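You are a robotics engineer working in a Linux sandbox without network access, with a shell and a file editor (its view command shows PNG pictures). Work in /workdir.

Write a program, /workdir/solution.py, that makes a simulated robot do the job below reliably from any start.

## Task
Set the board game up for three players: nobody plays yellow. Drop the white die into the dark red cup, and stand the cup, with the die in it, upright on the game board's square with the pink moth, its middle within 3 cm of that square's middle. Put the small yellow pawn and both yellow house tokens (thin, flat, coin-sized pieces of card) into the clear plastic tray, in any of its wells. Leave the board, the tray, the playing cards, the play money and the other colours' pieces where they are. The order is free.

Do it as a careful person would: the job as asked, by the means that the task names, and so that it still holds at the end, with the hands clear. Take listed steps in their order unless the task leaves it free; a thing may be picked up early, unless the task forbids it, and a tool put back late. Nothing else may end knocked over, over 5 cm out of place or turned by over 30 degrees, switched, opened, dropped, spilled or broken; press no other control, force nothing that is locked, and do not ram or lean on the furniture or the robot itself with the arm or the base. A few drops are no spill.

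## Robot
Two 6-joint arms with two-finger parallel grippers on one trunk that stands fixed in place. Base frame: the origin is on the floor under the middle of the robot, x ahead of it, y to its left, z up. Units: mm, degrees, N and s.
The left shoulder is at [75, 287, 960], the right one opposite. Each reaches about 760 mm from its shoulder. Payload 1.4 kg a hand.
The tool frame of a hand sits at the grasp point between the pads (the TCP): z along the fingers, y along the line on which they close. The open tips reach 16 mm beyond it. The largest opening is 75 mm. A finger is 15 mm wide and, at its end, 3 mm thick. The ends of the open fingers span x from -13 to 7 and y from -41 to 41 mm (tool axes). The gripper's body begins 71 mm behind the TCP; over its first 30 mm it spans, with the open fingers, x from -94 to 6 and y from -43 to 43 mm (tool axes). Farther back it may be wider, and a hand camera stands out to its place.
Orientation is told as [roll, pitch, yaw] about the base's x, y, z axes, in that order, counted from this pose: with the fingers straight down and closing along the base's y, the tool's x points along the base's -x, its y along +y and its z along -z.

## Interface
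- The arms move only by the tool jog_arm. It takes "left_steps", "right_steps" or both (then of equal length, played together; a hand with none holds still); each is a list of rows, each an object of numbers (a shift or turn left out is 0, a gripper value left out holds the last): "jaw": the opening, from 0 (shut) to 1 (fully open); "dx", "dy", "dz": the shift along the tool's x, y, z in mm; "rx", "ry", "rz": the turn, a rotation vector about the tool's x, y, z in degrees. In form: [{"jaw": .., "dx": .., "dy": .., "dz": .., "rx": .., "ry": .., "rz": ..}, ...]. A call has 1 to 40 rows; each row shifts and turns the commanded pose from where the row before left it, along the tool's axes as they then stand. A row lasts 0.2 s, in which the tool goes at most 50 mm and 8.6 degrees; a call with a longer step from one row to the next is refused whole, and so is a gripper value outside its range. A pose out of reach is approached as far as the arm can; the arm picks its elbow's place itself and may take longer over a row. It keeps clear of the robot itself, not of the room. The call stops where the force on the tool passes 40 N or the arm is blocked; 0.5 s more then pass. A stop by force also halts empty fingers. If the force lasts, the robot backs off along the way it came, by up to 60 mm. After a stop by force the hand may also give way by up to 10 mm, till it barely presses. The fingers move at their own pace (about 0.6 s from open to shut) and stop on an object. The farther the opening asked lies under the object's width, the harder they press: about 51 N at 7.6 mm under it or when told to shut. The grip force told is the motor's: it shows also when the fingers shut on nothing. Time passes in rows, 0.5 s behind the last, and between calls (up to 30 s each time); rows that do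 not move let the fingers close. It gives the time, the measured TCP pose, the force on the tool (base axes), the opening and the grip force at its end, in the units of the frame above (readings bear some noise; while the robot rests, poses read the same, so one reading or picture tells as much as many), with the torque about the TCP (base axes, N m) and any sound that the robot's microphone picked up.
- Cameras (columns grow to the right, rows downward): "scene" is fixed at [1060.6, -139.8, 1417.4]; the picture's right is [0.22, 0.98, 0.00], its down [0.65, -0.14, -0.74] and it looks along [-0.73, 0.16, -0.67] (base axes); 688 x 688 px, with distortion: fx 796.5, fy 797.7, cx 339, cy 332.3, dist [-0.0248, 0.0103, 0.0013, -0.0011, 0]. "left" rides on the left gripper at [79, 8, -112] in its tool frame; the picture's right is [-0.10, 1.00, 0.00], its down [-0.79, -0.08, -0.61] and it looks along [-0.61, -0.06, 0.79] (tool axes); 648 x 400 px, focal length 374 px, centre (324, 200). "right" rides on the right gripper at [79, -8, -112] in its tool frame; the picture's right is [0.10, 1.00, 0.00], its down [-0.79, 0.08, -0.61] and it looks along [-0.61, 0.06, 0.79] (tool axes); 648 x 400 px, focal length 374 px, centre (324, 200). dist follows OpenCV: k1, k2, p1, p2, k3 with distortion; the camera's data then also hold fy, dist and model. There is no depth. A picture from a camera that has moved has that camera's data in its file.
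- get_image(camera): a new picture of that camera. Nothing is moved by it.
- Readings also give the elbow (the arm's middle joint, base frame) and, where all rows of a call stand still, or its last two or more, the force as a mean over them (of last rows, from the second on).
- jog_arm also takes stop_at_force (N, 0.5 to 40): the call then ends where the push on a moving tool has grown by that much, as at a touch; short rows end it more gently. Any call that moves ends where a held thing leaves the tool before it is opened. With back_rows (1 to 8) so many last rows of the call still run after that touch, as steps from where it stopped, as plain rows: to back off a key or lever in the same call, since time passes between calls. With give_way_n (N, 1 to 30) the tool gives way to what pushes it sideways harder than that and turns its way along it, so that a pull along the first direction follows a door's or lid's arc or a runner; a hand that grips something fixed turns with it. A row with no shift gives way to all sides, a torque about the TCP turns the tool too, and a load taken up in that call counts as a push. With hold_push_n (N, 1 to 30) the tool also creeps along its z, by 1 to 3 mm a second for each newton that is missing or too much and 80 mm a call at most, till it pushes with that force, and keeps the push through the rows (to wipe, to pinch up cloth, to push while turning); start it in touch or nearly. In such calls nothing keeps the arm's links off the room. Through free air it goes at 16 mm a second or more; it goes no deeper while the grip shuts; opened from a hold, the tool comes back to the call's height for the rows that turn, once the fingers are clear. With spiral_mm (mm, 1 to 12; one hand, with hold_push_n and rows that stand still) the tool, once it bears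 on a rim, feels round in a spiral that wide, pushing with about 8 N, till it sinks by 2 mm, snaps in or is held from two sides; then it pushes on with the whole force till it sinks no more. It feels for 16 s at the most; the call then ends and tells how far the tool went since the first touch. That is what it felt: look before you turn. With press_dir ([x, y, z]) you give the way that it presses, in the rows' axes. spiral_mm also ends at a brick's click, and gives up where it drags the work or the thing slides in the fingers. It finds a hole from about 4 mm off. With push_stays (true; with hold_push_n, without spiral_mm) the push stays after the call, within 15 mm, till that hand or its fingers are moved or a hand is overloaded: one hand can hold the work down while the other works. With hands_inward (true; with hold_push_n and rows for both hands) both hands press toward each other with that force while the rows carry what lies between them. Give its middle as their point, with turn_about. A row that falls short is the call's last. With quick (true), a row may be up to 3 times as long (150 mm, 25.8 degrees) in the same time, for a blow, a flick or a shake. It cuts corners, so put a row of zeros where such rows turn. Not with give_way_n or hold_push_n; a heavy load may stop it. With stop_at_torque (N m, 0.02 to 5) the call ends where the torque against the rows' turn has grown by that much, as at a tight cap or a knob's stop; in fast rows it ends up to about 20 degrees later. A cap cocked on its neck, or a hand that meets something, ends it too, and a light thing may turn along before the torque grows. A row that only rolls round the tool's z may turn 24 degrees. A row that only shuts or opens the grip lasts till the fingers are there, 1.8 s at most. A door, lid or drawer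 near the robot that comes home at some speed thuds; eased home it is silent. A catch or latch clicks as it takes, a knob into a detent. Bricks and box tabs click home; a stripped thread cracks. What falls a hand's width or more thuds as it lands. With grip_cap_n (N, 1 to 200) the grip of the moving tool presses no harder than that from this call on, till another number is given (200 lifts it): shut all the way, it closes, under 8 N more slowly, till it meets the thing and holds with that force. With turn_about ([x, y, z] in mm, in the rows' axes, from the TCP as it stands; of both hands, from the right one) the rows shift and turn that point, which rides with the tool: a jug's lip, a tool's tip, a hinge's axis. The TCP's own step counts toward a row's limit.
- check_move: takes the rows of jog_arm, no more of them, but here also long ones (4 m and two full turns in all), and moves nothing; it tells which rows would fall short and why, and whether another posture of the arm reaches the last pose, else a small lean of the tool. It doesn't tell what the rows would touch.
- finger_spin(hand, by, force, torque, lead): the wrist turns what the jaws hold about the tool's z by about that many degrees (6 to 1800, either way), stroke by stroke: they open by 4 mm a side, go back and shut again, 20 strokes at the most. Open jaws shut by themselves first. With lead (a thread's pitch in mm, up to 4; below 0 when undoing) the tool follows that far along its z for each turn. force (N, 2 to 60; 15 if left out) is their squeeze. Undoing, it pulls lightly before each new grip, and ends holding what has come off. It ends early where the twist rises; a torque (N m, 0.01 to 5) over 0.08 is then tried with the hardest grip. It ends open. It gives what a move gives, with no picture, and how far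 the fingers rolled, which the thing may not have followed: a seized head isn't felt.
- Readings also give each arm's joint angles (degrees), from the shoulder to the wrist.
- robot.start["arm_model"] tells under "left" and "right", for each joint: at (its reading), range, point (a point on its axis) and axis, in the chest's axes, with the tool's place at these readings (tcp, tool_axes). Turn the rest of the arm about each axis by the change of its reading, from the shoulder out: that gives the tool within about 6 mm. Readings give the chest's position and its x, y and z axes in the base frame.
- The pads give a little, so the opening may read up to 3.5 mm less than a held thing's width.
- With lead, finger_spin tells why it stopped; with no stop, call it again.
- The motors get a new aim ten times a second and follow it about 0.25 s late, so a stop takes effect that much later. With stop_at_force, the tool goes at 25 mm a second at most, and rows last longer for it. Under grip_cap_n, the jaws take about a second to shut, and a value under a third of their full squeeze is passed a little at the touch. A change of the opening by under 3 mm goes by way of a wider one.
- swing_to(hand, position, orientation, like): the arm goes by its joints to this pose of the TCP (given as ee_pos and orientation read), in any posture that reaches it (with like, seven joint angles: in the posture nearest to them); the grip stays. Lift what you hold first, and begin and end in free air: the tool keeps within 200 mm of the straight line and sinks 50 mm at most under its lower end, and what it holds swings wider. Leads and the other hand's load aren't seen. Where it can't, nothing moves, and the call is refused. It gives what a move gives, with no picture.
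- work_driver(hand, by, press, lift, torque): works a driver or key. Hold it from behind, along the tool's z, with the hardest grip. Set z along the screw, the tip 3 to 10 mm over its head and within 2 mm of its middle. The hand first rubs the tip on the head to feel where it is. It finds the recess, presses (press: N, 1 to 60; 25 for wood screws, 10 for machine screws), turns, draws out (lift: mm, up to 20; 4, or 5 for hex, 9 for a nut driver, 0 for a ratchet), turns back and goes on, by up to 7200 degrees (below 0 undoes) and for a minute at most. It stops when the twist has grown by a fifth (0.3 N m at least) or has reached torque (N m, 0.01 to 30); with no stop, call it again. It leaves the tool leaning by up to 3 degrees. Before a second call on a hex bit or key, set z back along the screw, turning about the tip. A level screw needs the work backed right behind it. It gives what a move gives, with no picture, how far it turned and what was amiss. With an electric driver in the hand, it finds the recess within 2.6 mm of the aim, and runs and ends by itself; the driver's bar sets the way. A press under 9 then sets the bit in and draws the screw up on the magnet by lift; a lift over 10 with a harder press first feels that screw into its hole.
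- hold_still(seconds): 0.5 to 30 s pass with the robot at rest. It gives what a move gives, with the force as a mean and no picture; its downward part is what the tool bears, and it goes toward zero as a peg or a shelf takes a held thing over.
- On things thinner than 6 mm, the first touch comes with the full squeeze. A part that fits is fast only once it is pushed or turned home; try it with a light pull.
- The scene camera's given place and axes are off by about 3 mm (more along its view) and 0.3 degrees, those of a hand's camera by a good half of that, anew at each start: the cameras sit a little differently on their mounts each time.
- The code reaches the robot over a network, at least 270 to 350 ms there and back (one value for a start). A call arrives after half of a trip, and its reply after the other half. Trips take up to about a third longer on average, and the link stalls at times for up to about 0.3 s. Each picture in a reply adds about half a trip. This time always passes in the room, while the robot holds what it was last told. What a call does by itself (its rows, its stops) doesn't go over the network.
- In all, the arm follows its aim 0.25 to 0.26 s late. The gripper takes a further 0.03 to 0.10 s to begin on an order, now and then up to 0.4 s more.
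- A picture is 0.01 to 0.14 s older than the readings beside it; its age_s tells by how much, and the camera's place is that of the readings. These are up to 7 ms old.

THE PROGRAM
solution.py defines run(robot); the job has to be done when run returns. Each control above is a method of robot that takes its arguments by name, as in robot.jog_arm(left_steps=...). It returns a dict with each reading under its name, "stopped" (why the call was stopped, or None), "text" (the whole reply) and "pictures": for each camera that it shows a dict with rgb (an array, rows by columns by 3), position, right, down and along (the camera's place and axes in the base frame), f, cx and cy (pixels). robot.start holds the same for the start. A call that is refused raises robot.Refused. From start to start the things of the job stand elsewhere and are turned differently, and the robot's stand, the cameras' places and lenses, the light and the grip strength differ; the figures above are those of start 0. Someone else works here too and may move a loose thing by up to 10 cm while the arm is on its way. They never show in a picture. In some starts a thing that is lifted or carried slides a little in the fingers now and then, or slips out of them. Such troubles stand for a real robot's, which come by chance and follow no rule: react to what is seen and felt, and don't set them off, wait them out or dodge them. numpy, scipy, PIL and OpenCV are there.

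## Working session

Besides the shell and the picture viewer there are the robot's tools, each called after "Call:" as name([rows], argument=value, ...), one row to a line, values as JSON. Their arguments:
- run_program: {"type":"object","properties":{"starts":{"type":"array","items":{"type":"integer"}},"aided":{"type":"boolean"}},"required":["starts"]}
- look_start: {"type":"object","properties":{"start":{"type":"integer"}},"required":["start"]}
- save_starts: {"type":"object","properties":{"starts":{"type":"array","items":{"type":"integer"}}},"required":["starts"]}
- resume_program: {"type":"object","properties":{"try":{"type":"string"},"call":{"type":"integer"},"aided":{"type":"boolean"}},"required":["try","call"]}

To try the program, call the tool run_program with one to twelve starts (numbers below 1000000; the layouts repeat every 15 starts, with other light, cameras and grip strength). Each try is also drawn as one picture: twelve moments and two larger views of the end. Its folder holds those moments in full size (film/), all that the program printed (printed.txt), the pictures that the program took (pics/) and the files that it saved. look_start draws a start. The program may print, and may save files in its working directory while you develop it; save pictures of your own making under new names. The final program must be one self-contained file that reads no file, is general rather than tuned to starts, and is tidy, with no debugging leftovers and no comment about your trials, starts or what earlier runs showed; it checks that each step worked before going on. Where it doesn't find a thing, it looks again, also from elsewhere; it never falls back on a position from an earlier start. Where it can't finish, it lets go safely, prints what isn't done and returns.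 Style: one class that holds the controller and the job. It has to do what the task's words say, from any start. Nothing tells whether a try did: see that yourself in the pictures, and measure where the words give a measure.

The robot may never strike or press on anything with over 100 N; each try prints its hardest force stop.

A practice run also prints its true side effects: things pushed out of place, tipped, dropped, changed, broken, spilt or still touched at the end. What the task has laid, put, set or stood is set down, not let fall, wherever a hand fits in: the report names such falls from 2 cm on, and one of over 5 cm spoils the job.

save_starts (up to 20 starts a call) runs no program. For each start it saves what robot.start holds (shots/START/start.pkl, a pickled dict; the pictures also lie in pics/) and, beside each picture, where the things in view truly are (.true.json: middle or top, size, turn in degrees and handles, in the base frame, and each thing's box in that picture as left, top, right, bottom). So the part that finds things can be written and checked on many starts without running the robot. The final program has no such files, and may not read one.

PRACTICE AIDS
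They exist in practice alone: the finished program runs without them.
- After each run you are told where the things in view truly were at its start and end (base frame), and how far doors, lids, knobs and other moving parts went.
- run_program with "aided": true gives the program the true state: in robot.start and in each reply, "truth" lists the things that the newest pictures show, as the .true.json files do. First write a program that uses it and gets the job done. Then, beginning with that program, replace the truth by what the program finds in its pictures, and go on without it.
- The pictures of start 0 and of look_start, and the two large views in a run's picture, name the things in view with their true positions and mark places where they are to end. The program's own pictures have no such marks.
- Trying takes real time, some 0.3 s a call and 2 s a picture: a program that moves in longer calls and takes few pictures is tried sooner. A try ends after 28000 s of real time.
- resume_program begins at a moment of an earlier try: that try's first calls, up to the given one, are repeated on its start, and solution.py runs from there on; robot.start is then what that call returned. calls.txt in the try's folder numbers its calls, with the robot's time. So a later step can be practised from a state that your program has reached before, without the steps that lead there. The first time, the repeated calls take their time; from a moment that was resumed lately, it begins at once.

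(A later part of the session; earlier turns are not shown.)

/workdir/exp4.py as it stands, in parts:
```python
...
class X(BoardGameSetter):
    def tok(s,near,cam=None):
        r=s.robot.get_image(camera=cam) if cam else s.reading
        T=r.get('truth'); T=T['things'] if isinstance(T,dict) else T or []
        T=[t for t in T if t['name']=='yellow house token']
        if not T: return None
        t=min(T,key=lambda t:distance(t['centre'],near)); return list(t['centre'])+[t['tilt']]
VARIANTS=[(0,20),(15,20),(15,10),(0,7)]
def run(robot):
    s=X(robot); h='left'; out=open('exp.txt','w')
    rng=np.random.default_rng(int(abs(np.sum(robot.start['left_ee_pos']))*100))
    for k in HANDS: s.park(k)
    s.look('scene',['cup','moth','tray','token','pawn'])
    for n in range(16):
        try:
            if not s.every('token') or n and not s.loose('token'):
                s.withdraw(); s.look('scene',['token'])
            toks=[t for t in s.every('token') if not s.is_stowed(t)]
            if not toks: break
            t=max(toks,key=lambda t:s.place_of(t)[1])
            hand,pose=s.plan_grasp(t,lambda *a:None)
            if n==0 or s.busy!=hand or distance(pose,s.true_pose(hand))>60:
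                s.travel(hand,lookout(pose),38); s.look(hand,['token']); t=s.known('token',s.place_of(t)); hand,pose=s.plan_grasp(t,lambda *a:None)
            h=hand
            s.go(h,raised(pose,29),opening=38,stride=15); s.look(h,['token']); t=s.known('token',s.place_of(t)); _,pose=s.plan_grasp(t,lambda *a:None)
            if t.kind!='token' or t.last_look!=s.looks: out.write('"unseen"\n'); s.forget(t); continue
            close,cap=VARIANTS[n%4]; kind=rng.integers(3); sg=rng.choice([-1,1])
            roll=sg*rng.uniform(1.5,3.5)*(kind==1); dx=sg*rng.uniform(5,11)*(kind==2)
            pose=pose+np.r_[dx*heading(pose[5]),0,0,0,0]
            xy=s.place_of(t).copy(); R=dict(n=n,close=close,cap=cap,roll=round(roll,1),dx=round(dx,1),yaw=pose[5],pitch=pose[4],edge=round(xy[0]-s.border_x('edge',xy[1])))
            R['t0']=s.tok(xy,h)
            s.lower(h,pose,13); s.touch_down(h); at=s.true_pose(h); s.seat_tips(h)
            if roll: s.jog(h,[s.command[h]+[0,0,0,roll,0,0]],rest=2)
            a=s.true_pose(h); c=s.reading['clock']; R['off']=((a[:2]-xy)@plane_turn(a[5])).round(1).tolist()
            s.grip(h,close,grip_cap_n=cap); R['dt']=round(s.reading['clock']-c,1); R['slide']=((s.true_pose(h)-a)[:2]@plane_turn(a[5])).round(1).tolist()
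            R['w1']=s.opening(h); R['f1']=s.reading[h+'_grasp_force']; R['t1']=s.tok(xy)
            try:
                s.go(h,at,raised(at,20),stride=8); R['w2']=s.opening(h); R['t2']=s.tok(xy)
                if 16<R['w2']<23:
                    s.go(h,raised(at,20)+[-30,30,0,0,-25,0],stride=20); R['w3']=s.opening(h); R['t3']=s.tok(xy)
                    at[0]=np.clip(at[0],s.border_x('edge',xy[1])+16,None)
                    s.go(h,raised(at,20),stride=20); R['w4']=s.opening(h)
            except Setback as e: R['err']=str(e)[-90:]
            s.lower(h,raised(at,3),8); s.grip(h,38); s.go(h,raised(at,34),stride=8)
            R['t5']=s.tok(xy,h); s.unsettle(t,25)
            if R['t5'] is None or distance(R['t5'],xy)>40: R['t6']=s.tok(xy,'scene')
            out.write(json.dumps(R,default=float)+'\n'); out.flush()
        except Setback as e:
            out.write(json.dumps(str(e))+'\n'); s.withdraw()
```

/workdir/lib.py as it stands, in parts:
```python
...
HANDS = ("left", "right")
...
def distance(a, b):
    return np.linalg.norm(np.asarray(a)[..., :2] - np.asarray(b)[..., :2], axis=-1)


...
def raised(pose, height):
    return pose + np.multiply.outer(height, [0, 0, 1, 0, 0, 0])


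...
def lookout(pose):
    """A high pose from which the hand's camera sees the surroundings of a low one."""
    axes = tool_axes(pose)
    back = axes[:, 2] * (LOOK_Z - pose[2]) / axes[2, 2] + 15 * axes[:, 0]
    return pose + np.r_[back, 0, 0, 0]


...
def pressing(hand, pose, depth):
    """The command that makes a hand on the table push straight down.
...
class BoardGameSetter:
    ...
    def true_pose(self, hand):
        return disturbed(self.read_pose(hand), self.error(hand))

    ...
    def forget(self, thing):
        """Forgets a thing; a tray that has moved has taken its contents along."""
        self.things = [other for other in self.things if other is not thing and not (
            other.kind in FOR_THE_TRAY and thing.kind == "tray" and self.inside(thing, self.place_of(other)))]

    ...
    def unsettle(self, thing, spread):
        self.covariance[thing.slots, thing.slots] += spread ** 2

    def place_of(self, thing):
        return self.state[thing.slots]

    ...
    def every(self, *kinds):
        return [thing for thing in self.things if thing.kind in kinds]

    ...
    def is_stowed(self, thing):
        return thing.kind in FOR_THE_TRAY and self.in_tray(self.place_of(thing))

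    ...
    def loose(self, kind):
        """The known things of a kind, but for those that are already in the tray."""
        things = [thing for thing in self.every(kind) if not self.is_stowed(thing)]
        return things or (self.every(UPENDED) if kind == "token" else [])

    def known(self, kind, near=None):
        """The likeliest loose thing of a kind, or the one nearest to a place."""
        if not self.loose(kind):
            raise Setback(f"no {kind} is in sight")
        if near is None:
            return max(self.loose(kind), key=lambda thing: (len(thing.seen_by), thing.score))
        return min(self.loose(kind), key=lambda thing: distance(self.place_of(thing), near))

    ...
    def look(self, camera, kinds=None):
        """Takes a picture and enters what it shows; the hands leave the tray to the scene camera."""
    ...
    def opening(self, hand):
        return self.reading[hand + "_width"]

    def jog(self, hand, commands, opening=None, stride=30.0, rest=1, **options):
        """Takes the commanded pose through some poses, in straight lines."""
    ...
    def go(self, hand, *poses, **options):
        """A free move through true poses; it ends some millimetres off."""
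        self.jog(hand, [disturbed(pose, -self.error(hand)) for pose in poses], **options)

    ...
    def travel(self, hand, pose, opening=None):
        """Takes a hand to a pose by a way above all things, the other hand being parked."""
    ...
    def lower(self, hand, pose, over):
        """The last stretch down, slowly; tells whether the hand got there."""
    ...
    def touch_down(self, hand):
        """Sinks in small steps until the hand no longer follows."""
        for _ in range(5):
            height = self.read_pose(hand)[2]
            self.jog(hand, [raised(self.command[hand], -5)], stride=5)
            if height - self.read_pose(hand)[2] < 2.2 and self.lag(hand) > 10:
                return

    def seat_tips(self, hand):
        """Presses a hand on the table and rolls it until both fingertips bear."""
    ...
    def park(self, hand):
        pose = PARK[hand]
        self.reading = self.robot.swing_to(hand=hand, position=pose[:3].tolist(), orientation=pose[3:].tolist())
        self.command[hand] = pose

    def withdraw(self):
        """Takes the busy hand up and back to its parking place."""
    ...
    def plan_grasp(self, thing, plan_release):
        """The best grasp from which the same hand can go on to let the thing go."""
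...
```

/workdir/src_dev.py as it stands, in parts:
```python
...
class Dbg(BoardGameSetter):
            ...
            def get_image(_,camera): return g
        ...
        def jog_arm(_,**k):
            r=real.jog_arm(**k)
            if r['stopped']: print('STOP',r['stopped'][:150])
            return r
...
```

```bash
cd /workdir && cat > e4.py <<'E'
import sys,glob,json,numpy as np
for f in [f for p in sys.argv[1:] for f in sorted(glob.glob(f'runs/{p}*/exp.txt'))]:
    print(f)
    for l in open(f):
        R=json.loads(l)
        if isinstance(R,str): print('  ',R); continue
        t0=np.array(R['t0'] or [0]*4)
        d=lambda k: '-' if not R.get(k) else '%d,%d,%d/%d'%(*(np.array(R[k])-t0)[:3],R[k][3])
        print(f"{R['close']}/{R['cap']} r{R['roll']} x{R['dx']} e{R['edge']} y{R['yaw']:.0f} sl{R['slide'][0]:.0f},{R['slide'][1]:.0f} {R['dt']}s w",*[R.get(k,'') for k in('w1','w2','w4')],'f',R['f1'],'|',*[d(k) for k in('t1','t2','t5','t6')],R.get('err','')[:40])
E
python e4.py 022
```

```text
runs/022_start102/exp.txt
0/20 r0.0 x8.2 e13 y0 sl-1,1 4.9s w 0.0 0.0  f 10.9 | -7,2,0/0 -8,2,0/0 -8,2,0/0 - 
   a move ended early: stopped in row 3 (left hand): the force on the tool passed its limit at 40 N (the readings are from after the stop); the commanded pose is now the measured one
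15/10 r2.8 x0.0 e11 y0 sl-3,-6 3.2s w 19.4 19.4 19.4 f 13.2 | 0,-6,1/1 -1,-3,15/1 10,-1,0/0 - 
0/7 r-0.0 x-9.6 e22 y0 sl0,0 6.9s w 36.4 0.3  f 5.9 | 0,0,0/0 0,0,0/0 0,0,0/0 - 
0/20 r-3.3 x-0.0 e21 y0 sl-2,8 4.4s w 0.0 0.0  f 29.7 | -2,3,1/2 -2,1,0/0 -2,1,0/0 - 
15/20 r0.0 x0.0 e20 y0 sl-6,2 3.8s w 19.3 19.3 19.3 f 16.2 | -5,1,1/0 -1,0,14/2 4,-3,0/0 - 
15/10 r-3.2 x-0.0 e23 y0 sl-2,4 3.3s w 15.0 14.7  f 1.0 | -2,2,1/1 -3,1,0/0 -3,1,0/0 - 
0/7 r0.0 x10.2 e21 y0 sl-0,2 6.9s w 26.7 0.2  f 5.3 | 0,0,0/0 -3,3,0/0 -3,3,0/0 - 
0/20 r-3.2 x-0.0 e18 y0 sl-2,8 5.3s w 0.0 0.0  f 14.4 | -2,3,1/1 -3,0,0/0 -3,0,0/0 - 
15/20 r1.7 x0.0 e15 y0 sl-4,-1 3.8s w 19.4 19.4 19.4 f 17.2 | -5,-2,1/1 -5,-1,15/1 0,-2,0/0 - 
15/10 r-0.0 x-8.4 e15 y0 sl0,0 6.9s w 33.5 19.9 19.9 f 6.7 | 0,0,0/0 -3,2,15/0 9,0,0/0 - 
0/7 r-0.0 x-0.0 e24 y0 sl-0,1 6.9s w 32.2 20.0 20.0 f 4.2 | 0,0,0/0 -2,0,15/2 3,-4,0/0 - 
0/20 r0.0 x0.0 e27 y0 sl-2,-0 3.9s w 19.5 19.5 19.5 f 16.3 | -2,-2,1/2 -4,-2,14/2 1,-3,0/0 - 
15/20 r0.0 x0.0 e27 y0 sl-9,1 3.9s w 19.4 19.4 19.4 f 16.4 | -10,-1,1/2 -5,-2,14/0 1,-3,0/0 - 
15/10 r0.0 x0.0 e29 y0 sl-4,2 5.3s w 19.8 19.8 19.8 f 11.0 | -4,0,1/1 -4,-2,15/0 3,-4,0/0 - 
0/7 r-2.2 x-0.0 e31 y0 sl-8,2 3.4s w 19.6 19.6 19.6 f 6.5 | -4,3,1/1 0,0,14/2 6,-3,0/0 - 
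runs/022_start104/exp.txt
   a move ended early: stopped in row 2 (left hand): the force on the tool passed its limit at 40 N (the readings are from after the stop); the commanded pose is now the measured one
15/20 r2.4 x0.0 e71 y0 sl-8,-2 3.7s w 19.4 19.4 19.4 f 16.5 | -5,-4,1/1 -2,-2,13/2 7,1,0/0 - 
15/10 r-0.0 x-9.7 e79 y0 sl0,0 6.9s w 31.3 19.9 19.9 f 7.5 | 0,0,0/0 -2,0,14/1 0,0,0/0 - 
0/7 r0.0 x0.0 e78 y0 sl0,-0 6.9s w 36.4 10.9  f 6.1 | 0,0,0/0 0,0,0/0 0,0,0/0 - 
0/20 r0.0 x6.0 e78 y0 sl-2,0 3.8s w 19.3 19.3 19.3 f 16.3 | -2,0,1/0 -4,0,13/1 5,1,0/0 - 
15/20 r0.0 x10.0 e84 y0 sl-0,1 4.0s w 14.8 14.8  f 0.1 | -1,0,0/0 -2,1,0/0 -7,2,0/180 - 
15/10 r-0.0 x-10.8 e76 y0 sl0,-0 6.8s w 35.6 15.2  f 5.8 | 0,0,0/180 - - - 
0/7 r-0.0 x-10.8 e76 y0 sl0,-0 6.8s w 36.2 5.9  f 6.6 | - - - - 
   a move ended early: stopped in row 2 (left hand): the force on the tool passed its limit at 40 N (the readings are from after the stop); the commanded pose is now the measured one
15/20 r1.8 x0.0 e65 y0 sl-10,-1 4.1s w 19.3 19.3 19.3 f 15.9 | 384,317,741/178 391,318,754/179 395,321,740/180 - 
15/10 r-0.0 x-0.0 e66 y0 sl0,0 6.9s w 31.1 19.7 19.7 f 6.6 | 0,0,0/180 -1,-1,15/180 - - 
0/7 r-0.0 x-0.0 e67 y0 sl0,-0 6.9s w 35.5 12.0  f 6.1 | - - - - 
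0/20 r-2.9 x-0.0 e67 y0 sl-0,6 4.2s w 0.0 0.0  f 5.5 | 395,323,741/178 394,320,740/180 394,320,740/180 - 
15/20 r-0.0 x-6.3 e66 y0 sl-11,0 4.0s w 19.4 19.4 19.4 f 16.4 | -12,-1,1/179 -4,-2,16/179 - - 
15/10 r1.8 x0.0 e70 y0 sl-4,-3 4.5s w 19.7 19.7 19.7 f 8.1 | 397,314,741/180 397,315,755/179 404,319,740/180 - 
0/7 r-0.0 x-8.8 e75 y0 sl0,0 6.9s w 35.6 4.3  f 5.1 | 0,0,0/180 0,0,0/180 0,0,0/180 - 
```

```bash
cd /workdir && head -22 runs/022_start104/calls.txt | tr '\n' ';'; echo; sed -n 18,45p runs/022_start102/calls.txt | tr '\n' ';'; echo; grep -n swing runs/022_start104/calls.txt | tr '\n' ';'; sed -n 132,150p runs/022_start104/calls.txt | tr '\n' ';'
```

```text
1 1.3 s swing_to;2 2.8 s swing_to;3 3.1 s get_image;4 10.5 s jog_arm;5 10.9 s get_image;6 14.3 s jog_arm;7 14.7 s get_image;8 16.0 s get_image;9 18.1 s jog_arm;10 19.7 s jog_arm;11 21.0 s jog_arm;12 22.2 s jog_arm;13 24.1 s jog_arm;14 25.6 s jog_arm;15 29.4 s jog_arm;16 31.9 s jog_arm;17 33.7 s jog_arm;18 34.8 s swing_to;19 37.3 s jog_arm;20 37.7 s get_image;21 41.2 s jog_arm;22 41.5 s get_image;
18 37.5 s jog_arm;19 39.0 s jog_arm;20 41.6 s jog_arm;21 43.8 s jog_arm;22 44.1 s get_image;23 45.6 s jog_arm;24 46.1 s get_image;25 47.4 s get_image;26 49.3 s jog_arm;27 51.0 s jog_arm;28 52.5 s jog_arm;29 53.8 s jog_arm;30 55.1 s jog_arm;31 57.0 s jog_arm;32 58.5 s jog_arm;33 62.4 s jog_arm;34 64.9 s jog_arm;35 66.9 s jog_arm;36 68.1 s swing_to;37 70.5 s jog_arm;38 70.9 s get_image;39 75.2 s jog_arm;40 75.7 s get_image;41 77.1 s get_image;42 79.2 s jog_arm;43 81.1 s jog_arm;44 82.4 s jog_arm;45 83.7 s jog_arm;
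1:1 1.3 s swing_to;2:2 2.8 s swing_to;18:18 34.8 s swing_to;160:160 284.1 s swing_to;132 233.3 s jog_arm;133 235.2 s jog_arm;134 236.5 s jog_arm;135 237.7 s jog_arm;136 239.6 s jog_arm;137 241.1 s jog_arm;138 247.9 s jog_arm;139 251.0 s jog_arm;140 252.2 s jog_arm;141 253.9 s jog_arm;142 255.3 s jog_arm;143 257.6 s jog_arm;144 259.6 s jog_arm;145 260.0 s get_image;146 260.6 s get_image;147 262.1 s jog_arm;148 262.4 s get_image;149 263.6 s get_image;150 265.7 s jog_arm;
```

```bash
cd /workdir && python - <<'E'
s=open('exp4.py').read()
s=s.replace("VARIANTS=[(0,20),(15,20),(15,10),(0,7)]","VARIANTS=[(15,15,20),(15,25,20),(15,20,12),(15,15,26)]")
s=s.replace("close,cap=VARIANTS[n%4]; kind=rng.integers(3)","close,cap,relax=VARIANTS[n%4]; kind=0")
s=s.replace("R=dict(n=n,","R=dict(n=n,relax=relax,")
s=s.replace("R['t0']=s.tok(xy,h)\n            s.lower(h,pose,13);","s.lower(h,pose,13); R['t0']=s.tok(xy);")
s=s.replace("            if roll: s.jog","            R['F0']=s.reading[h+'_wrist_force'][2]; r0=s.true_pose(h)[3]; s.jog(h,[pressing(h,s.command[h],-relax)],stride=8); R['F1']=s.reading[h+'_wrist_force'][2]; R['roll']=round(s.true_pose(h)[3]-r0,1)\n            if roll: s.jog")
s=s.replace("R['t5']=s.tok(xy,h)","R['t5']=s.tok(xy)")
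s=s.replace("out.write(json.dumps(str(e))+'\\n')","out.write(json.dumps(str(e)[:70]+str(R))+'\\n')")
s=s.replace("    for n in range(16):\n","    for n in range(12):\n        R={}\n")
s=s.replace("            if R['t5'] is None or distance(R['t5'],xy)>40: R['t6']=s.tok(xy,'scene')\n","")
s=s.replace("t=max(toks,key=lambda t:s.place_of(t)[1])","t=sorted(toks,key=lambda t:s.place_of(t)[1])[-1 if n<6 else 0]")
s=s.replace("if not s.every('token') or n and not s.loose('token'):","if not s.every('token') or n==6 or n and not s.loose('token'):")
open('exp4.py','w').write(s)
s=open('e4.py').read()
s=s.replace("{R['close']}/{R['cap']} r{R['roll']} x{R['dx']}","{R['cap']}/{R['relax']} F{R['F0']:.0f}>{R['F1']:.0f} r{R['roll']} o{R['off'][0]:.0f}")
s=s.replace("('t1','t2','t5','t6')","('t1','t5')")
open('e4.py','w').write(s)
E
cat lib.py exp4.py > solution.py
```

```text
(no output)
```

Call:
run_program(starts=[102,104,100,103], aided=true)

```text
start 102: the program ran to its end; ended at 401 s after 214 calls; force stops 0; side effects: none; picture: runs/023_start102/film.png
truly, at the start (base frame, mm): die middle [447.0, -50.0, 746.0], turned -154.0 degrees; dice cup middle [433.0, -162.0, 778.0], turned 83.0 degrees; pink moth square top [545.0, -219.0, 741.0], turned -90.0 degrees; yellow pawn middle [425.0, 53.0, 745.0], turned -90.0 degrees; clear game tray middle [570.0, 60.0, 753.0], turned 0.0 degrees; yellow house token middle [388.0, 150.0, 740.0], turned 129.0 degrees; yellow house token middle [390.0, 294.0, 740.0], turned -71.0 degrees; yellow-backed golden moth card middle [450.0, -247.0, 744.0]; yellow-backed silver whale card middle [453.0, -247.0, 746.0]; yellow-backed night moth card middle [449.0, -247.0, 743.0]; yellow-backed white egret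 card middle [453.0, -247.0, 745.0]; yellow-backed sand crab card middle [447.0, -249.0, 742.0]; yellow-backed purple crab card middle [443.0, -249.0, 740.0]; yellow-backed red crane card middle [452.0, -248.0, 745.0]; yellow-backed turtle card middle [445.0, -251.0, 741.0]; yellow-backed speckled hen card middle [451.0, -250.0, 744.0]
truly, at the end (base frame, mm): die middle [447.0, -50.0, 746.0], turned -154.0 degrees; dice cup middle [433.0, -162.0, 778.0], turned 83.0 degrees; pink moth square top [545.0, -219.0, 741.0], turned -90.0 degrees; yellow pawn middle [425.0, 53.0, 745.0], turned -90.0 degrees; clear game tray middle [570.0, 60.0, 753.0], turned 0.0 degrees; yellow house token middle [403.0, 132.0, 740.0], turned 135.0 degrees; yellow house token middle [408.0, 294.0, 740.0], turned -75.0 degrees; yellow-backed purple crab card middle [443.0, -249.0, 740.0]; yellow-backed turtle card middle [445.0, -251.0, 741.0]; yellow-backed sand crab card middle [447.0, -249.0, 742.0]; yellow-backed golden moth card middle [450.0, -247.0, 744.0]; yellow-backed night moth card middle [449.0, -247.0, 743.0]; blue-backed golden carp card middle [454.0, -352.0, 746.0]; yellow-backed speckled hen card middle [451.0, -250.0, 744.0]; yellow-backed silver whale card middle [453.0, -247.0, 746.0]; yellow-backed red crane card middle [452.0, -248.0, 745.0]

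start 104: the program ran to its end; ended at 376 s after 204 calls; force stops 0; side effects: none; picture: runs/023_start104/film.png
truly, at the start (base frame, mm): die middle [348.0, -27.0, 746.0], turned 31.0 degrees; dice cup middle [375.0, -123.0, 778.0], turned 169.0 degrees; pink moth square top [495.0, -218.0, 741.0], turned -90.0 degrees; yellow pawn middle [375.0, 53.0, 745.0], turned -90.0 degrees; clear game tray middle [542.0, 84.0, 753.0], turned -178.0 degrees; yellow house token middle [402.0, 242.0, 740.0], turned -14.0 degrees; yellow house token middle [404.0, 315.0, 740.0], turned -81.0 degrees; yellow-backed silver whale card middle [403.0, -246.0, 746.0]; yellow-backed golden moth card middle [401.0, -247.0, 744.0]; yellow-backed white egret card middle [404.0, -247.0, 745.0]; yellow-backed night moth card middle [400.0, -247.0, 743.0]; yellow-backed red crane card middle [403.0, -248.0, 745.0]; yellow-backed sand crab card middle [398.0, -249.0, 742.0]; yellow-backed purple crab card middle [394.0, -249.0, 740.0]; yellow-backed turtle card middle [396.0, -251.0, 741.0]; yellow-backed speckled hen card middle [402.0, -250.0, 744.0]
truly, at the end (base frame, mm): die middle [348.0, -27.0, 746.0], turned 31.0 degrees; dice cup middle [375.0, -123.0, 778.0], turned 169.0 degrees; pink moth square top [495.0, -218.0, 741.0], turned -90.0 degrees; yellow pawn middle [375.0, 53.0, 745.0], turned -90.0 degrees; clear game tray middle [542.0, 84.0, 753.0], turned -178.0 degrees; yellow house token middle [393.0, 262.0, 740.0], turned -1.0 degrees; yellow house token middle [405.0, 321.0, 740.0], turned -74.0 degrees; yellow-backed turtle card middle [396.0, -251.0, 741.0]; yellow-backed purple crab card middle [394.0, -249.0, 740.0]; yellow-backed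 sand crab card middle [398.0, -249.0, 742.0]; blue-backed golden carp card middle [405.0, -352.0, 746.0]; yellow-backed golden moth card middle [401.0, -247.0, 744.0]; yellow-backed silver whale card middle [403.0, -246.0, 746.0]; yellow-backed red crane card middle [403.0, -248.0, 745.0]; yellow-backed night moth card middle [400.0, -247.0, 743.0]; yellow-backed speckled hen card middle [402.0, -250.0, 744.0]

start 100: the program ran to its end; ended at 368 s after 201 calls; force stops 0; side effects: yellow token on the floor; yellow token was dropped, not set down; yellow house token was let fall 74 cm into its place; picture: runs/023_start100/film.png
truly, at the start (base frame, mm): die middle [431.0, 24.0, 746.0], turned 47.0 degrees; dice cup middle [432.0, -68.0, 778.0], turned 123.0 degrees; pink moth square top [545.0, -168.0, 741.0], turned -90.0 degrees; yellow pawn middle [425.0, 103.0, 745.0], turned -90.0 degrees; clear game tray middle [601.0, 94.0, 753.0], turned 4.0 degrees; yellow house token middle [410.0, 147.0, 740.0], turned 94.0 degrees; yellow house token middle [457.0, 400.0, 740.0], turned -156.0 degrees; yellow-backed purple crab card middle [444.0, -199.0, 740.0]; yellow-backed golden moth card middle [451.0, -197.0, 744.0]; yellow-backed night moth card middle [450.0, -197.0, 743.0]; yellow-backed sand crab card middle [448.0, -199.0, 742.0]; yellow-backed silver whale card middle [453.0, -196.0, 746.0]; yellow-backed turtle card middle [446.0, -201.0, 741.0]; yellow-backed white egret card middle [454.0, -197.0, 745.0]; yellow-backed red crane card middle [453.0, -198.0, 745.0]; yellow-backed speckled hen card middle [452.0, -200.0, 744.0]
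truly, at the end (base frame, mm): die middle [431.0, 24.0, 746.0], turned 47.0 degrees; dice cup middle [432.0, -68.0, 778.0], turned 123.0 degrees; pink moth square top [545.0, -168.0, 741.0], turned -90.0 degrees; yellow pawn middle [425.0, 103.0, 745.0], turned -90.0 degrees; clear game tray middle [601.0, 94.0, 753.0], turned 4.0 degrees; yellow house token middle [449.0, 430.0, 740.0], turned -165.0 degrees; game box lid middle [530.0, 744.0, 777.0], turned to -0.0 degrees (shut 0.0, open 150.0); blue-backed golden carp card middle [455.0, -302.0, 746.0]; blue-backed pink moth card middle [450.0, -297.0, 740.0]; blue-backed squid card middle [451.0, -307.0, 741.0]; blue-backed golden pheasant card middle [457.0, -303.0, 745.0]; blue-backed blue whale card middle [453.0, -293.0, 741.0]; blue-backed yellow fish card middle [454.0, -309.0, 742.0]; blue-backed red beetle card middle [456.0, -307.0, 743.0]; blue-backed green carp card middle [458.0, -298.0, 745.0]; game box middle [530.0, 750.0, 758.0], turned 0.0 degrees
truly, parts that move: game box lid turns from 0 (shut) to 150 (open) degrees: -0 at the start, -0 to -0 on the way, -0 at the end

start 103: the program ran to its end; ended at 371 s after 204 calls; force stops 0; side effects: none; picture: runs/023_start103/film.png
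truly, at the start (base frame, mm): die middle [347.0, 15.0, 746.0], turned -157.0 degrees; dice cup middle [399.0, -98.0, 778.0], turned -50.0 degrees; pink moth square top [495.0, -169.0, 741.0], turned -90.0 degrees; yellow pawn middle [375.0, 103.0, 745.0], turned -90.0 degrees; clear game tray middle [566.0, 117.0, 753.0], turned 107.0 degrees; yellow house token middle [403.0, 298.0, 740.0], turned -179.0 degrees; yellow house token middle [450.0, 314.0, 740.0], turned -151.0 degrees; yellow-backed silver whale card middle [403.0, -197.0, 746.0]; yellow-backed golden moth card middle [400.0, -197.0, 744.0]; yellow-backed white egret card middle [403.0, -197.0, 745.0]; yellow-backed night moth card middle [399.0, -197.0, 743.0]; yellow-backed red crane card middle [402.0, -198.0, 745.0]; yellow-backed sand crab card middle [397.0, -199.0, 742.0]; yellow-backed purple crab card middle [393.0, -199.0, 740.0]; yellow-backed turtle card middle [395.0, -201.0, 741.0]; yellow-backed speckled hen card middle [401.0, -200.0, 744.0]
truly, at the end (base frame, mm): die middle [347.0, 15.0, 746.0], turned -157.0 degrees; dice cup middle [399.0, -98.0, 778.0], turned -50.0 degrees; pink moth square top [495.0, -169.0, 741.0], turned -90.0 degrees; yellow pawn middle [375.0, 103.0, 745.0], turned -90.0 degrees; clear game tray middle [566.0, 117.0, 753.0], turned 107.0 degrees; yellow house token middle [409.0, 320.0, 740.0], turned -165.0 degrees; yellow house token middle [457.0, 326.0, 740.0], turned -135.0 degrees; blue-backed golden carp card middle [404.0, -302.0, 746.0]; blue-backed golden pheasant card middle [407.0, -303.0, 745.0]; blue-backed pink moth card middle [399.0, -297.0, 740.0]; blue-backed squid card middle [400.0, -307.0, 741.0]; blue-backed green carp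 card middle [407.0, -298.0, 745.0]; blue-backed blue whale card middle [402.0, -293.0, 741.0]; blue-backed yellow fish card middle [403.0, -309.0, 742.0]; blue-backed red beetle card middle [405.0, -307.0, 743.0]; blue-backed brown snail card middle [407.0, -306.0, 744.0]
```

```bash
cd /workdir && python e4.py 023
```

```text
runs/023_start100/exp.txt
15/20 F13>5 r0.2 o-0 e78 y0 sl0,0 3.5s w 19.6 19.6 19.6 f 14.9 | 0,-1,1/0 4,-1,0/0 
25/20 F12>5 r0.1 o5 e83 y0 sl-0,-0 3.0s w 19.3 19.3 19.3 f 22.2 | 0,1,1/0 0,2,0/0 
20/12 F12>9 r0.1 o-1 e82 y0 sl-0,0 3.7s w 19.5 19.5  f 16.7 | 0,-2,1/0 -5,7,0/0 ow 5 (left hand): the held thing left th
15/26 F10>0 r0.2 o2 e77 y0 sl-2,1 3.5s w 19.3 19.3  f 15.6 | 0,-3,1/0 -8,16,0/0 ow 4 (left hand): the held thing left th
15/20 F11>5 r0.1 o0 e69 y0 sl-0,0 3.5s w 19.4 19.4 19.4 f 15.8 | 0,0,1/0 0,0,0/0 
25/20 F12>4 r0.2 o-1 e69 y0 sl-1,-1 3.1s w 19.2 19.2 19.2 f 22.0 | -2,0,1/0 1,2,0/0 
20/12 F14>9 r0.3 o2 e32 y-60 sl-1,-0 3.6s w 15.7 15.3  f 4.0 | 39,279,0/0 39,279,0/0 
   unseen
15/20 F12>6 r0.1 o-1 e71 y0 sl-0,1 3.5s w 19.5 19.5 19.5 f 14.0 | -1,0,1/0 -2,1,0/0 
25/20 F12>5 r0.1 o2 e69 y0 sl0,-1 3.0s w 19.1 19.1 19.1 f 21.4 | 0,-1,0/0 3,1,0/0 
20/12 F12>7 r0.1 o3 e72 y0 sl-1,-0 3.5s w 19.3 19.3 19.3 f 16.3 | -1,0,1/1 -1,1,0/0 
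15/26 F12>2 r0.2 o0 e71 y0 sl0,0 3.4s w 19.6 19.6 19.6 f 9.1 | 0,-1,1/0 0,1,0/0 
runs/023_start102/exp.txt
15/20 F18>8 r-0.0 o-0 e13 y0 sl0,-0 3.7s w 19.8 19.8 19.8 f 12.1 | 0,-1,1/0 5,-1,0/0 
25/20 F17>7 r0.2 o3 e18 y0 sl0,0 3.1s w 19.4 19.4 19.4 f 21.2 | 0,0,1/0 3,2,0/0 
20/12 F17>10 r0.1 o2 e22 y0 sl-1,0 3.7s w 19.4 19.4 19.4 f 16.0 | -1,-1,1/0 4,-1,0/0 
15/26 F16>3 r0.1 o5 e25 y0 sl0,0 3.3s w 19.6 19.6 19.6 f 10.2 | 0,0,1/0 0,0,0/0 
15/20 F18>8 r0.1 o-1 e26 y0 sl0,0 3.8s w 19.8 19.8 19.8 f 10.7 | 0,0,1/0 3,1,0/0 
25/20 F16>6 r0.1 o2 e28 y0 sl0,1 3.2s w 19.3 19.3 19.3 f 21.3 | 0,-1,1/0 3,-1,0/0 
20/12 F16>11 r-0.1 o3 e11 y0 sl-1,-1 3.8s w 19.3 19.3 19.3 f 16.0 | -2,-1,1/2 4,-3,0/0 
15/26 F14>3 r-0.1 o2 e15 y0 sl1,0 3.5s w 19.4 19.4 19.4 f 15.1 | 0,1,1/0 0,-2,0/0 
15/20 F15>6 r-0.2 o-0 e15 y0 sl0,1 3.8s w 19.6 19.6 19.6 f 13.0 | -1,1,1/2 3,-2,0/0 
25/20 F15>6 r-0.2 o4 e18 y0 sl-0,2 3.3s w 19.2 19.2 19.2 f 21.3 | -1,-1,1/1 2,-4,0/0 
20/12 F13>8 r-0.2 o3 e21 y0 sl-0,0 3.7s w 19.3 19.3 19.3 f 16.2 | 0,0,1/0 4,-4,0/0 
15/26 F14>3 r-0.2 o4 e25 y0 sl0,0 3.5s w 19.5 19.5 19.5 f 13.3 | 0,0,1/0 2,-3,0/0 
runs/023_start103/exp.txt
15/20 F14>6 r0.1 o-0 e121 y0 sl-1,-0 3.4s w 19.7 19.7 19.7 f 16.9 | -1,4,1/0 3,4,0/0 
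25/20 F13>6 r0.0 o1 e125 y0 sl0,-0 3.1s w 19.9 19.9 19.9 f 21.0 | 0,0,1/1 2,2,0/0 
20/12 F13>9 r0.1 o-1 e127 y0 sl-0,-0 3.4s w 20.0 20.0 20.0 f 17.0 | 0,0,1/2 1,1,0/0 
15/26 F13>3 r0.0 o4 e128 y0 sl-2,-0 3.2s w 19.6 19.6 19.6 f 14.9 | -2,1,1/1 0,2,0/0 
15/20 F13>6 r0.0 o1 e127 y0 sl-1,-0 3.6s w 19.5 19.5 19.5 f 16.0 | -2,0,1/0 0,1,0/0 
25/20 F12>5 r0.0 o-0 e128 y0 sl-0,-0 3.1s w 19.2 19.2 19.2 f 21.8 | 0,1,1/0 1,2,0/0 
20/12 F18>11 r-0.1 o-0 e74 y0 sl-4,0 3.6s w 20.1 20.1 20.0 f 17.5 | -4,1,1/1 6,1,0/0 
15/26 F16>3 r0.0 o2 e80 y0 sl1,-0 3.3s w 19.4 19.4 19.4 f 15.2 | 2,1,1/0 2,2,0/0 
15/20 F17>8 r0.0 o1 e82 y0 sl0,0 3.8s w 19.5 19.5  f 16.9 | 0,2,1/0 -10,15,0/0 ow 4 (left hand): the held thing left th
25/20 F18>7 r0.1 o-0 e73 y0 sl-0,0 3.0s w 19.8 19.8 19.8 f 23.3 | -1,0,1/0 4,2,0/0 
20/12 F17>11 r0.0 o5 e77 y0 sl-0,0 3.6s w 19.6 19.6 19.6 f 17.1 | 0,-1,1/0 2,0,0/0 
15/26 F16>4 r0.2 o2 e78 y0 sl1,-0 3.5s w 19.6 19.6 19.6 f 14.3 | 0,1,1/1 2,2,0/0 
runs/023_start104/exp.txt
15/20 F14>5 r-0.0 o2 e76 y0 sl0,-1 3.5s w 19.4 19.4 19.4 f 15.6 | -1,-1,1/0 4,0,0/0 
25/20 F16>6 r-0.0 o1 e79 y0 sl0,-0 3.3s w 19.3 19.3 19.3 f 23.5 | 0,-1,1/0 4,1,0/0 
20/12 F16>11 r-0.0 o3 e84 y0 sl0,-0 3.6s w 19.1 19.1 19.1 f 16.1 | 0,0,1/0 0,1,0/0 
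15/26 F14>2 r0.2 o0 e84 y0 sl0,0 3.3s w 19.5 19.5  f 11.6 | 0,0,1/0 -7,5,0/0 ow 4 (left hand): the held thing left th
15/20 F16>6 r0.1 o0 e77 y0 sl-1,0 3.4s w 19.3   f 14.3 | 0,-2,1/0 -4,-2,0/0 ow 6 (left hand): the held thing left th
25/20 F17>6 r0.1 o1 e73 y0 sl0,0 3.1s w 19.2 19.2 19.2 f 20.5 | 0,0,1/0 4,1,0/0 
20/12 F16>10 r-0.0 o2 e74 y-15 sl0,0 3.7s w 19.4 19.4 19.4 f 17.6 | -2,1,2/2 1,0,0/0 
15/26 F17>5 r0.1 o0 e75 y-15 sl0,-1 3.5s w 19.9 19.9  f 15.1 | -1,-1,1/0 0,0,0/0 ow 5 (left hand): the held thing left th
15/20 F15>6 r0.1 o5 e75 y-15 sl0,-0 3.5s w 19.7 19.7  f 14.6 | 0,0,1/0 -9,9,0/0 ow 5 (left hand): the held thing left th
25/20 F14>5 r0.2 o0 e67 y-15 sl-2,-0 3.1s w 19.3 19.3 19.3 f 21.1 | -2,-2,1/0 4,-1,0/0 
20/12 F13>7 r0.1 o3 e71 y-15 sl-0,-1 3.5s w 19.6 19.6 19.6 f 16.5 | -1,1,1/0 5,0,0/0 
15/26 F15>3 r0.2 o2 e76 y-15 sl0,0 3.3s w 19.5 19.5  f 11.9 | 0,0,0/0 -10,12,0/0 ow 4 (left hand): the held thing left th
```

```bash
cd /workdir && sed -n 7p runs/023_start100/exp.txt; sed -n 98,125p runs/023_start100/calls.txt | tr '\n' ';'; ls runs/023_start100/pics | grep png | tr '\n' ' '
```

```text
{"n": 6, "relax": 12, "close": 15, "cap": 20, "roll": 0.3, "dx": -0.0, "yaw": -60.0, "pitch": 0.0, "edge": 32, "t0": [410.0, 147.0, 740.0, 0], "F0": 13.8, "F1": 9.0, "off": [2.2, -1.5], "dt": 3.6, "slide": [-0.6, -0.2], "w1": 15.7, "f1": 4.0, "t1": [449.0, 426.0, 740.0, 0], "w2": 15.3, "t2": [449.0, 426.0, 740.0, 0], "t5": [449.0, 426.0, 740.0, 0]}
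98 183.2 s jog_arm;99 185.7 s jog_arm;100 187.8 s jog_arm;101 189.8 s jog_arm;102 192.1 s jog_arm;103 193.2 s swing_to;104 193.5 s get_image;105 197.7 s jog_arm;106 198.0 s get_image;107 201.3 s jog_arm;108 201.6 s get_image;109 204.3 s jog_arm;110 206.0 s jog_arm;111 207.3 s jog_arm;112 208.6 s jog_arm;113 210.4 s jog_arm;114 211.9 s jog_arm;115 213.3 s jog_arm;116 214.8 s jog_arm;117 218.4 s jog_arm;118 220.9 s jog_arm;119 222.2 s jog_arm;120 223.6 s jog_arm;121 225.1 s jog_arm;122 227.3 s jog_arm;123 229.4 s jog_arm;124 230.7 s jog_arm;125 231.1 s get_image;000_left.png 000_right.png 000_scene.png 003_scene.png 006_left.png 008_left.png 030_left.png 051_left.png 073_left.png 092_left.png 110_left.png 130_scene.png 132_left.png 134_left.png 154_left.png 158_scene.png 160_left.png 162_left.png 182_left.png 202_left.png 221_left.png 
```

```bash
cd /workdir && cat > solution.py <<'E'
import numpy as np
def show(r):
    T=r.get('truth'); T=T['things'] if isinstance(T,dict) else T or []
    print(r['clock'],r['left_ee_pos'],r['left_orientation'],r['left_wrist_force'],r['left_wrist_torque'],r['left_width'],r['left_grasp_force'],[(t['centre'],t['tilt']) for t in T if 'yellow house' in t['name'] and t['centre'][1]<400])
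def run(robot):
    show(robot.start)
    robot.get_image(camera='left')
    r=robot.jog_arm(left_steps=[{'jaw':15/75}]+[{}]*5,grip_cap_n=20); show(r); print(r['text'][:300])
    robot.get_image(camera='left')
E
```

```text
(no output)
```

Call:
resume_program(try="023_start100", call=116, aided=true)

```text
start 100: the program ran to its end; ended at 214 s after 3 calls; force stops 0; side effects: yellow token is still touched; picture: runs/024_start100/film.png
truly, at the start (base frame, mm): die middle [431.0, 24.0, 746.0], turned 47.0 degrees; dice cup middle [432.0, -68.0, 778.0], turned 123.0 degrees; pink moth square top [545.0, -168.0, 741.0], turned -90.0 degrees; yellow pawn middle [425.0, 103.0, 745.0], turned -90.0 degrees; clear game tray middle [601.0, 94.0, 753.0], turned 4.0 degrees; yellow house token middle [410.0, 147.0, 740.0], turned 94.0 degrees; yellow house token middle [457.0, 400.0, 740.0], turned -156.0 degrees; yellow-backed purple crab card middle [444.0, -199.0, 740.0]; yellow-backed golden moth card middle [451.0, -197.0, 744.0]; yellow-backed night moth card middle [450.0, -197.0, 743.0]; yellow-backed sand crab card middle [448.0, -199.0, 742.0]; yellow-backed silver whale card middle [453.0, -196.0, 746.0]; yellow-backed turtle card middle [446.0, -201.0, 741.0]; yellow-backed white egret card middle [454.0, -197.0, 745.0]; yellow-backed red crane card middle [453.0, -198.0, 745.0]; yellow-backed speckled hen card middle [452.0, -200.0, 744.0]
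truly, at the end (base frame, mm): die middle [431.0, 24.0, 746.0], turned 47.0 degrees; dice cup middle [432.0, -68.0, 778.0], turned 123.0 degrees; pink moth square top [545.0, -168.0, 741.0], turned -90.0 degrees; yellow pawn middle [425.0, 103.0, 745.0], turned -90.0 degrees; clear game tray middle [601.0, 94.0, 753.0], turned 4.0 degrees; yellow house token middle [405.0, 148.0, 741.0], turned 106.0 degrees; yellow house token middle [450.0, 425.0, 740.0], turned -163.0 degrees; blue-backed golden carp card middle [455.0, -302.0, 746.0]; blue-backed pink moth card middle [450.0, -297.0, 740.0]; blue-backed squid card middle [451.0, -307.0, 741.0]; blue-backed golden pheasant card middle [457.0, -303.0, 745.0]; blue-backed blue whale card middle [453.0, -293.0, 741.0]; blue-backed yellow fish card middle [454.0, -309.0, 742.0]; blue-backed red beetle card middle [456.0, -307.0, 743.0]; blue-backed green carp card middle [458.0, -298.0, 745.0]; blue-backed brown snail card middle [458.0, -306.0, 744.0]
truly, parts that move: game box lid turns from 0 (shut) to 150 (open) degrees: -0 at the start, -0 to -0 on the way, -0 at the end
209.2 [409.2, 137.0, 757.6] [2.4, 2.1, -62.3] [2.7, -1.7, 9.8] [0.0, -0.1, 0.02] 38.4 0.0 [([410.0, 147.0, 740.0], 0)]
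213.5 [409.0, 136.9, 757.6] [2.4, 2.0, -62.3] [1.3, -1.3, 9.8] [-0.08, -0.02, 0.02] 19.2 16.5 [([405.0, 148.0, 741.0], 0)]
clock: 213.5
left_ee_pos: [409.0, 136.9, 757.6]
left_orientation: [2.4, 2.0, -62.3]
left_wrist_force: [1.3, -1.3, 9.8]
left_mean force: [1.4, -1.18, 9.32]
left_wrist_torque: [-0.08, -0.02, 0.02]
left_width: 19.2
left_grasp_force: 16.5
left_joint angles: [29.9, 47.5, 0.0, 90.6, 42.3, 93.1, -32.5]
lef
```

```bash
cd /workdir && cat > exp5.py <<'E'

import json
class X(BoardGameSetter):
    def tok(s,near,cam=None):
        r=s.robot.get_image(camera=cam) if cam else s.reading
        T=r.get('truth'); T=T['things'] if isinstance(T,dict) else T or []
        T=[t for t in T if t['name']=='yellow house token']
        if not T: return np.array([0,0,0,0.])
        t=min(T,key=lambda t:distance(t['centre'],near)); return np.array(list(t['centre'])+[t['tilt']])
def run(robot):
    s=X(robot); h='left'; out=open('exp.txt','w')
    for k in HANDS: s.park(k)
    s.look('scene',['cup','moth','tray','token','pawn'])
    for n in range(12):
        line=''
        try:
            if not s.every('token') or n==6 or n and not s.loose('token'):
                s.withdraw(); s.look('scene',['token'])
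            toks=[t for t in s.every('token') if not s.is_stowed(t)]
            if not toks: break
            t=sorted(toks,key=lambda t:s.place_of(t)[1])[-1 if n<6 else 0]
            hand,pose=s.plan_grasp(t,lambda *a:None)
            if n==0 or s.busy!=hand or distance(pose,s.true_pose(hand))>60:
                s.travel(hand,lookout(pose),38); s.look(hand,['token']); t=s.known('token',s.place_of(t)); hand,pose=s.plan_grasp(t,lambda *a:None)
            h=hand
            s.go(h,raised(pose,29),opening=38,stride=15); s.look(h,['token']); t=s.known('token',s.place_of(t)); _,pose=s.plan_grasp(t,lambda *a:None)
            if t.kind!='token' or t.last_look!=s.looks: out.write('unseen\n'); s.forget(t); continue
            cap=(9,15,25)[n%3]; sg=(-1,1)[n%2]; xy=s.place_of(t).copy()
            s.lower(h,pose,13); s.touch_down(h); at=s.true_pose(h); s.seat_tips(h); s.jog(h,[pressing(h,s.command[h],-22)],stride=8)
            r0=s.true_pose(h)[3]; line=f'cap {cap} yaw {pose[5]:.0f}:'; misses=0
            for i in range(9):
                s.jog(h,[s.command[h]+[0,0,0,sg*(1.5 if i==0 else 0.5),0,0]],rest=1)
                a=s.tok(xy); r=s.true_pose(h)[3]-r0
                s.jog(h,[s.command[h]],15,rest=3,grip_cap_n=cap); w=s.opening(h); b=s.tok(xy)
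                line+=f' {r:.1f}:{w:.1f}'
                if distance(a,b)>2.9 or b[3]%180>4 and b[3]%180<176 or abs(b[2]-a[2])>1: line+='(%d,%d,%d/%d)'%(*(b-a)[:3],b[3])
                if w>23: line+='STALL'
                s.jog(h,[s.command[h]],32,rest=2)
                misses+=w<17
                if misses>=2 or distance(a,b)>8: break
            s.go(h,raised(at,34),stride=8,opening=38); s.unsettle(t,25)
            if distance(s.tok(xy),xy)>30: line+=' NOW '+str(s.tok(xy,'scene'))
        except Setback as e:
            line+=' '+str(e)[:90]; s.withdraw()
        out.write(line+'\n'); out.flush()
E
cat lib.py exp5.py > solution.py
```

```text
(no output)
```

Call:
run_program(starts=[103,104], aided=true)

```text
start 103: the program ran to its end; ended at 513 s after 284 calls; force stops 0; side effects: none; picture: runs/025_start103/film.png
truly, at the start (base frame, mm): die middle [347.0, 15.0, 746.0], turned -157.0 degrees; dice cup middle [399.0, -98.0, 778.0], turned -50.0 degrees; pink moth square top [495.0, -169.0, 741.0], turned -90.0 degrees; yellow pawn middle [375.0, 103.0, 745.0], turned -90.0 degrees; clear game tray middle [566.0, 117.0, 753.0], turned 107.0 degrees; yellow house token middle [403.0, 298.0, 740.0], turned -179.0 degrees; yellow house token middle [450.0, 314.0, 740.0], turned -151.0 degrees; yellow-backed silver whale card middle [403.0, -197.0, 746.0]; yellow-backed golden moth card middle [400.0, -197.0, 744.0]; yellow-backed white egret card middle [403.0, -197.0, 745.0]; yellow-backed night moth card middle [399.0, -197.0, 743.0]; yellow-backed red crane card middle [402.0, -198.0, 745.0]; yellow-backed sand crab card middle [397.0, -199.0, 742.0]; yellow-backed purple crab card middle [393.0, -199.0, 740.0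]; yellow-backed turtle card middle [395.0, -201.0, 741.0]; yellow-backed speckled hen card middle [401.0, -200.0, 744.0]
truly, at the end (base frame, mm): die middle [347.0, 15.0, 746.0], turned -157.0 degrees; dice cup middle [399.0, -98.0, 778.0], turned -50.0 degrees; pink moth square top [495.0, -169.0, 741.0], turned -90.0 degrees; yellow pawn middle [375.0, 103.0, 745.0], turned -90.0 degrees; clear game tray middle [566.0, 117.0, 753.0], turned 107.0 degrees; yellow house token middle [380.0, 324.0, 740.0], turned -177.0 degrees; yellow house token middle [435.0, 341.0, 740.0], turned -135.0 degrees; blue-backed golden carp card middle [404.0, -302.0, 746.0]; blue-backed golden pheasant card middle [407.0, -303.0, 745.0]; blue-backed pink moth card middle [399.0, -297.0, 740.0]; blue-backed squid card middle [400.0, -307.0, 741.0]; blue-backed green carp card middle [407.0, -298.0, 745.0]; blue-backed blue whale card middle [402.0, -293.0, 741.0]; blue-backed yellow fish card middle [403.0, -309.0, 742.0]; blue-backed red beetle card middle [405.0, -307.0, 743.0]; blue-backed brown snail card middle [407.0, -306.0, 744.0]

start 104: the program ran to its end; ended at 512 s after 291 calls; force stops 0; side effects: none; picture: runs/025_start104/film.png
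truly, at the start (base frame, mm): die middle [348.0, -27.0, 746.0], turned 31.0 degrees; dice cup middle [375.0, -123.0, 778.0], turned 169.0 degrees; pink moth square top [495.0, -218.0, 741.0], turned -90.0 degrees; yellow pawn middle [375.0, 53.0, 745.0], turned -90.0 degrees; clear game tray middle [542.0, 84.0, 753.0], turned -178.0 degrees; yellow house token middle [402.0, 242.0, 740.0], turned -14.0 degrees; yellow house token middle [404.0, 315.0, 740.0], turned -81.0 degrees; yellow-backed silver whale card middle [403.0, -246.0, 746.0]; yellow-backed golden moth card middle [401.0, -247.0, 744.0]; yellow-backed white egret card middle [404.0, -247.0, 745.0]; yellow-backed night moth card middle [400.0, -247.0, 743.0]; yellow-backed red crane card middle [403.0, -248.0, 745.0]; yellow-backed sand crab card middle [398.0, -249.0, 742.0]; yellow-backed purple crab card middle [394.0, -249.0, 740.0]; yellow-backed turtle card middle [396.0, -251.0, 741.0]; yellow-backed speckled hen card middle [402.0, -250.0, 744.0]
truly, at the end (base frame, mm): die middle [348.0, -27.0, 746.0], turned 31.0 degrees; dice cup middle [375.0, -123.0, 778.0], turned 169.0 degrees; pink moth square top [495.0, -218.0, 741.0], turned -90.0 degrees; yellow pawn middle [375.0, 53.0, 745.0], turned -90.0 degrees; clear game tray middle [542.0, 84.0, 753.0], turned -178.0 degrees; yellow house token middle [392.0, 239.0, 740.0], turned -15.0 degrees; yellow house token middle [395.0, 312.0, 740.0], turned -74.0 degrees; yellow-backed turtle card middle [396.0, -251.0, 741.0]; yellow-backed purple crab card middle [394.0, -249.0, 740.0]; yellow-backed sand crab card middle [398.0, -249.0, 742.0]; blue-backed golden carp card middle [405.0, -352.0, 746.0]; yellow-backed golden moth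 card middle [401.0, -247.0, 744.0]; yellow-backed silver whale card middle [403.0, -246.0, 746.0]; yellow-backed red crane card middle [403.0, -248.0, 745.0]; yellow-backed night moth card middle [400.0, -247.0, 743.0]; yellow-backed speckled hen card middle [402.0, -250.0, 744.0]
```

```bash
cd /workdir && cat runs/025*/exp.txt
```

```text
cap 9 yaw 0: -0.4:20.0(-1,4,1/1) -0.7:20.4 -1.7:15.4(-1,-5,1/1) -2.2:14.3
cap 15 yaw 0: 0.6:19.7 1.9:19.7 2.4:19.4(0,5,1/6) 2.8:15.5 3.0:16.4(0,3,1/0)
cap 25 yaw 0: -0.3:19.6(-1,4,1/1) -0.7:19.2 -1.0:19.3 -2.0:15.4(-1,-3,1/0) -2.1:15.3
cap 9 yaw 0: 0.4:19.4 1.9:19.6(0,3,1/0) 2.1:14.5 2.1:15.0
cap 15 yaw 0: -0.5:19.5(-1,4,1/0) -0.6:19.4 -1.0:19.2 -1.5:19.5 -2.0:15.0(0,-2,2/8) -2.6:15.0
cap 25 yaw 0: 0.8:19.2 a move ended early: stopped in row 4 (left hand): the held thing left the tool; the comman
cap 9 yaw 0: -0.9:19.7(-1,5,1/0) a move ended early: stopped in row 4 (left hand): the held thing left the tool; the comman
cap 15 yaw 15: 0.5:19.5 1.1:19.1 a move ended early: stopped in row 4 (left hand): the held thing left the tool; the comman
cap 25 yaw 15: -1.1:19.4(-2,6,1/0) -0.8:19.0 -1.9:16.3(0,-3,1/1) -2.2:16.0
cap 9 yaw 15: 0.5:19.7 1.5:19.4 2.7:17.1(-1,4,1/2) 2.5:16.4 3.8:14.6
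cap 15 yaw 15: -0.8:19.8(-2,5,1/1) -0.9:19.5 -1.9:16.4(0,0,3/14) -2.3:20.0(0,-3,1/0) -2.5:17.3(1,-4,1/0) -2.5:14.7
cap 25 yaw 15: 0.6:19.4 1.4:19.3 1.9:15.8(-1,4,1/1) 2.9:14.7(1,-3,0/0)
cap 9 yaw 0: -0.8:19.4 -2.3:15.2(-1,-3,2/11) -3.2:14.0
cap 15 yaw 0: 0.2:19.5(-1,-3,1/0) 1.1:19.7 a move ended early: stopped in row 4 (left hand): the held thing left the tool; the comman
cap 25 yaw 0: -0.9:19.4 -1.9:14.5(-1,-3,1/2) -3.1:14.4(0,-6,0/2)
cap 9 yaw 0: 0.2:19.7(0,-4,1/0) 1.2:19.7 a move ended early: stopped in row 4 (left hand): the held thing left the tool; the comman
cap 15 yaw 0: -1.3:19.3 -2.2:15.4(0,-3,4/21) -3.0:17.1(0,-4,1/0) -4.8:18.9 -5.7:15.6
cap 25 yaw 0: 0.3:19.4 1.3:19.2 2.1:19.3 2.6:14.7(0,3,1/0) 1.8:15.9(0,-3,-1/0)
cap 9 yaw -15: -0.8:19.6(1,2,2/1) -2.0:16.9(-2,-5,1/1) -3.1:15.8(-1,-5,1/0)
cap 15 yaw -15: 0.4:19.5 1.6:19.5 2.5:19.3 2.9:15.1(1,3,1/0) 3.0:15.7
cap 25 yaw -15: -0.3:19.4 -1.1:19.3 -2.1:15.2(-1,-4,1/1) -2.7:15.0(1,3,1/0)
cap 9 yaw -15: 0.3:19.5 1.3:19.7 1.6:19.6 a move ended early: stopped in row 3 (left hand): the held thing left the tool; the comman
cap 15 yaw 0: -1.0:19.5 -1.9:19.4 -2.6:15.8(0,-4,1/1) -3.4:14.5
cap 25 yaw 0: 0.4:19.3 1.4:19.1 1.8:19.4 2.5:15.5(-1,4,1/0) 2.9:14.7
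```

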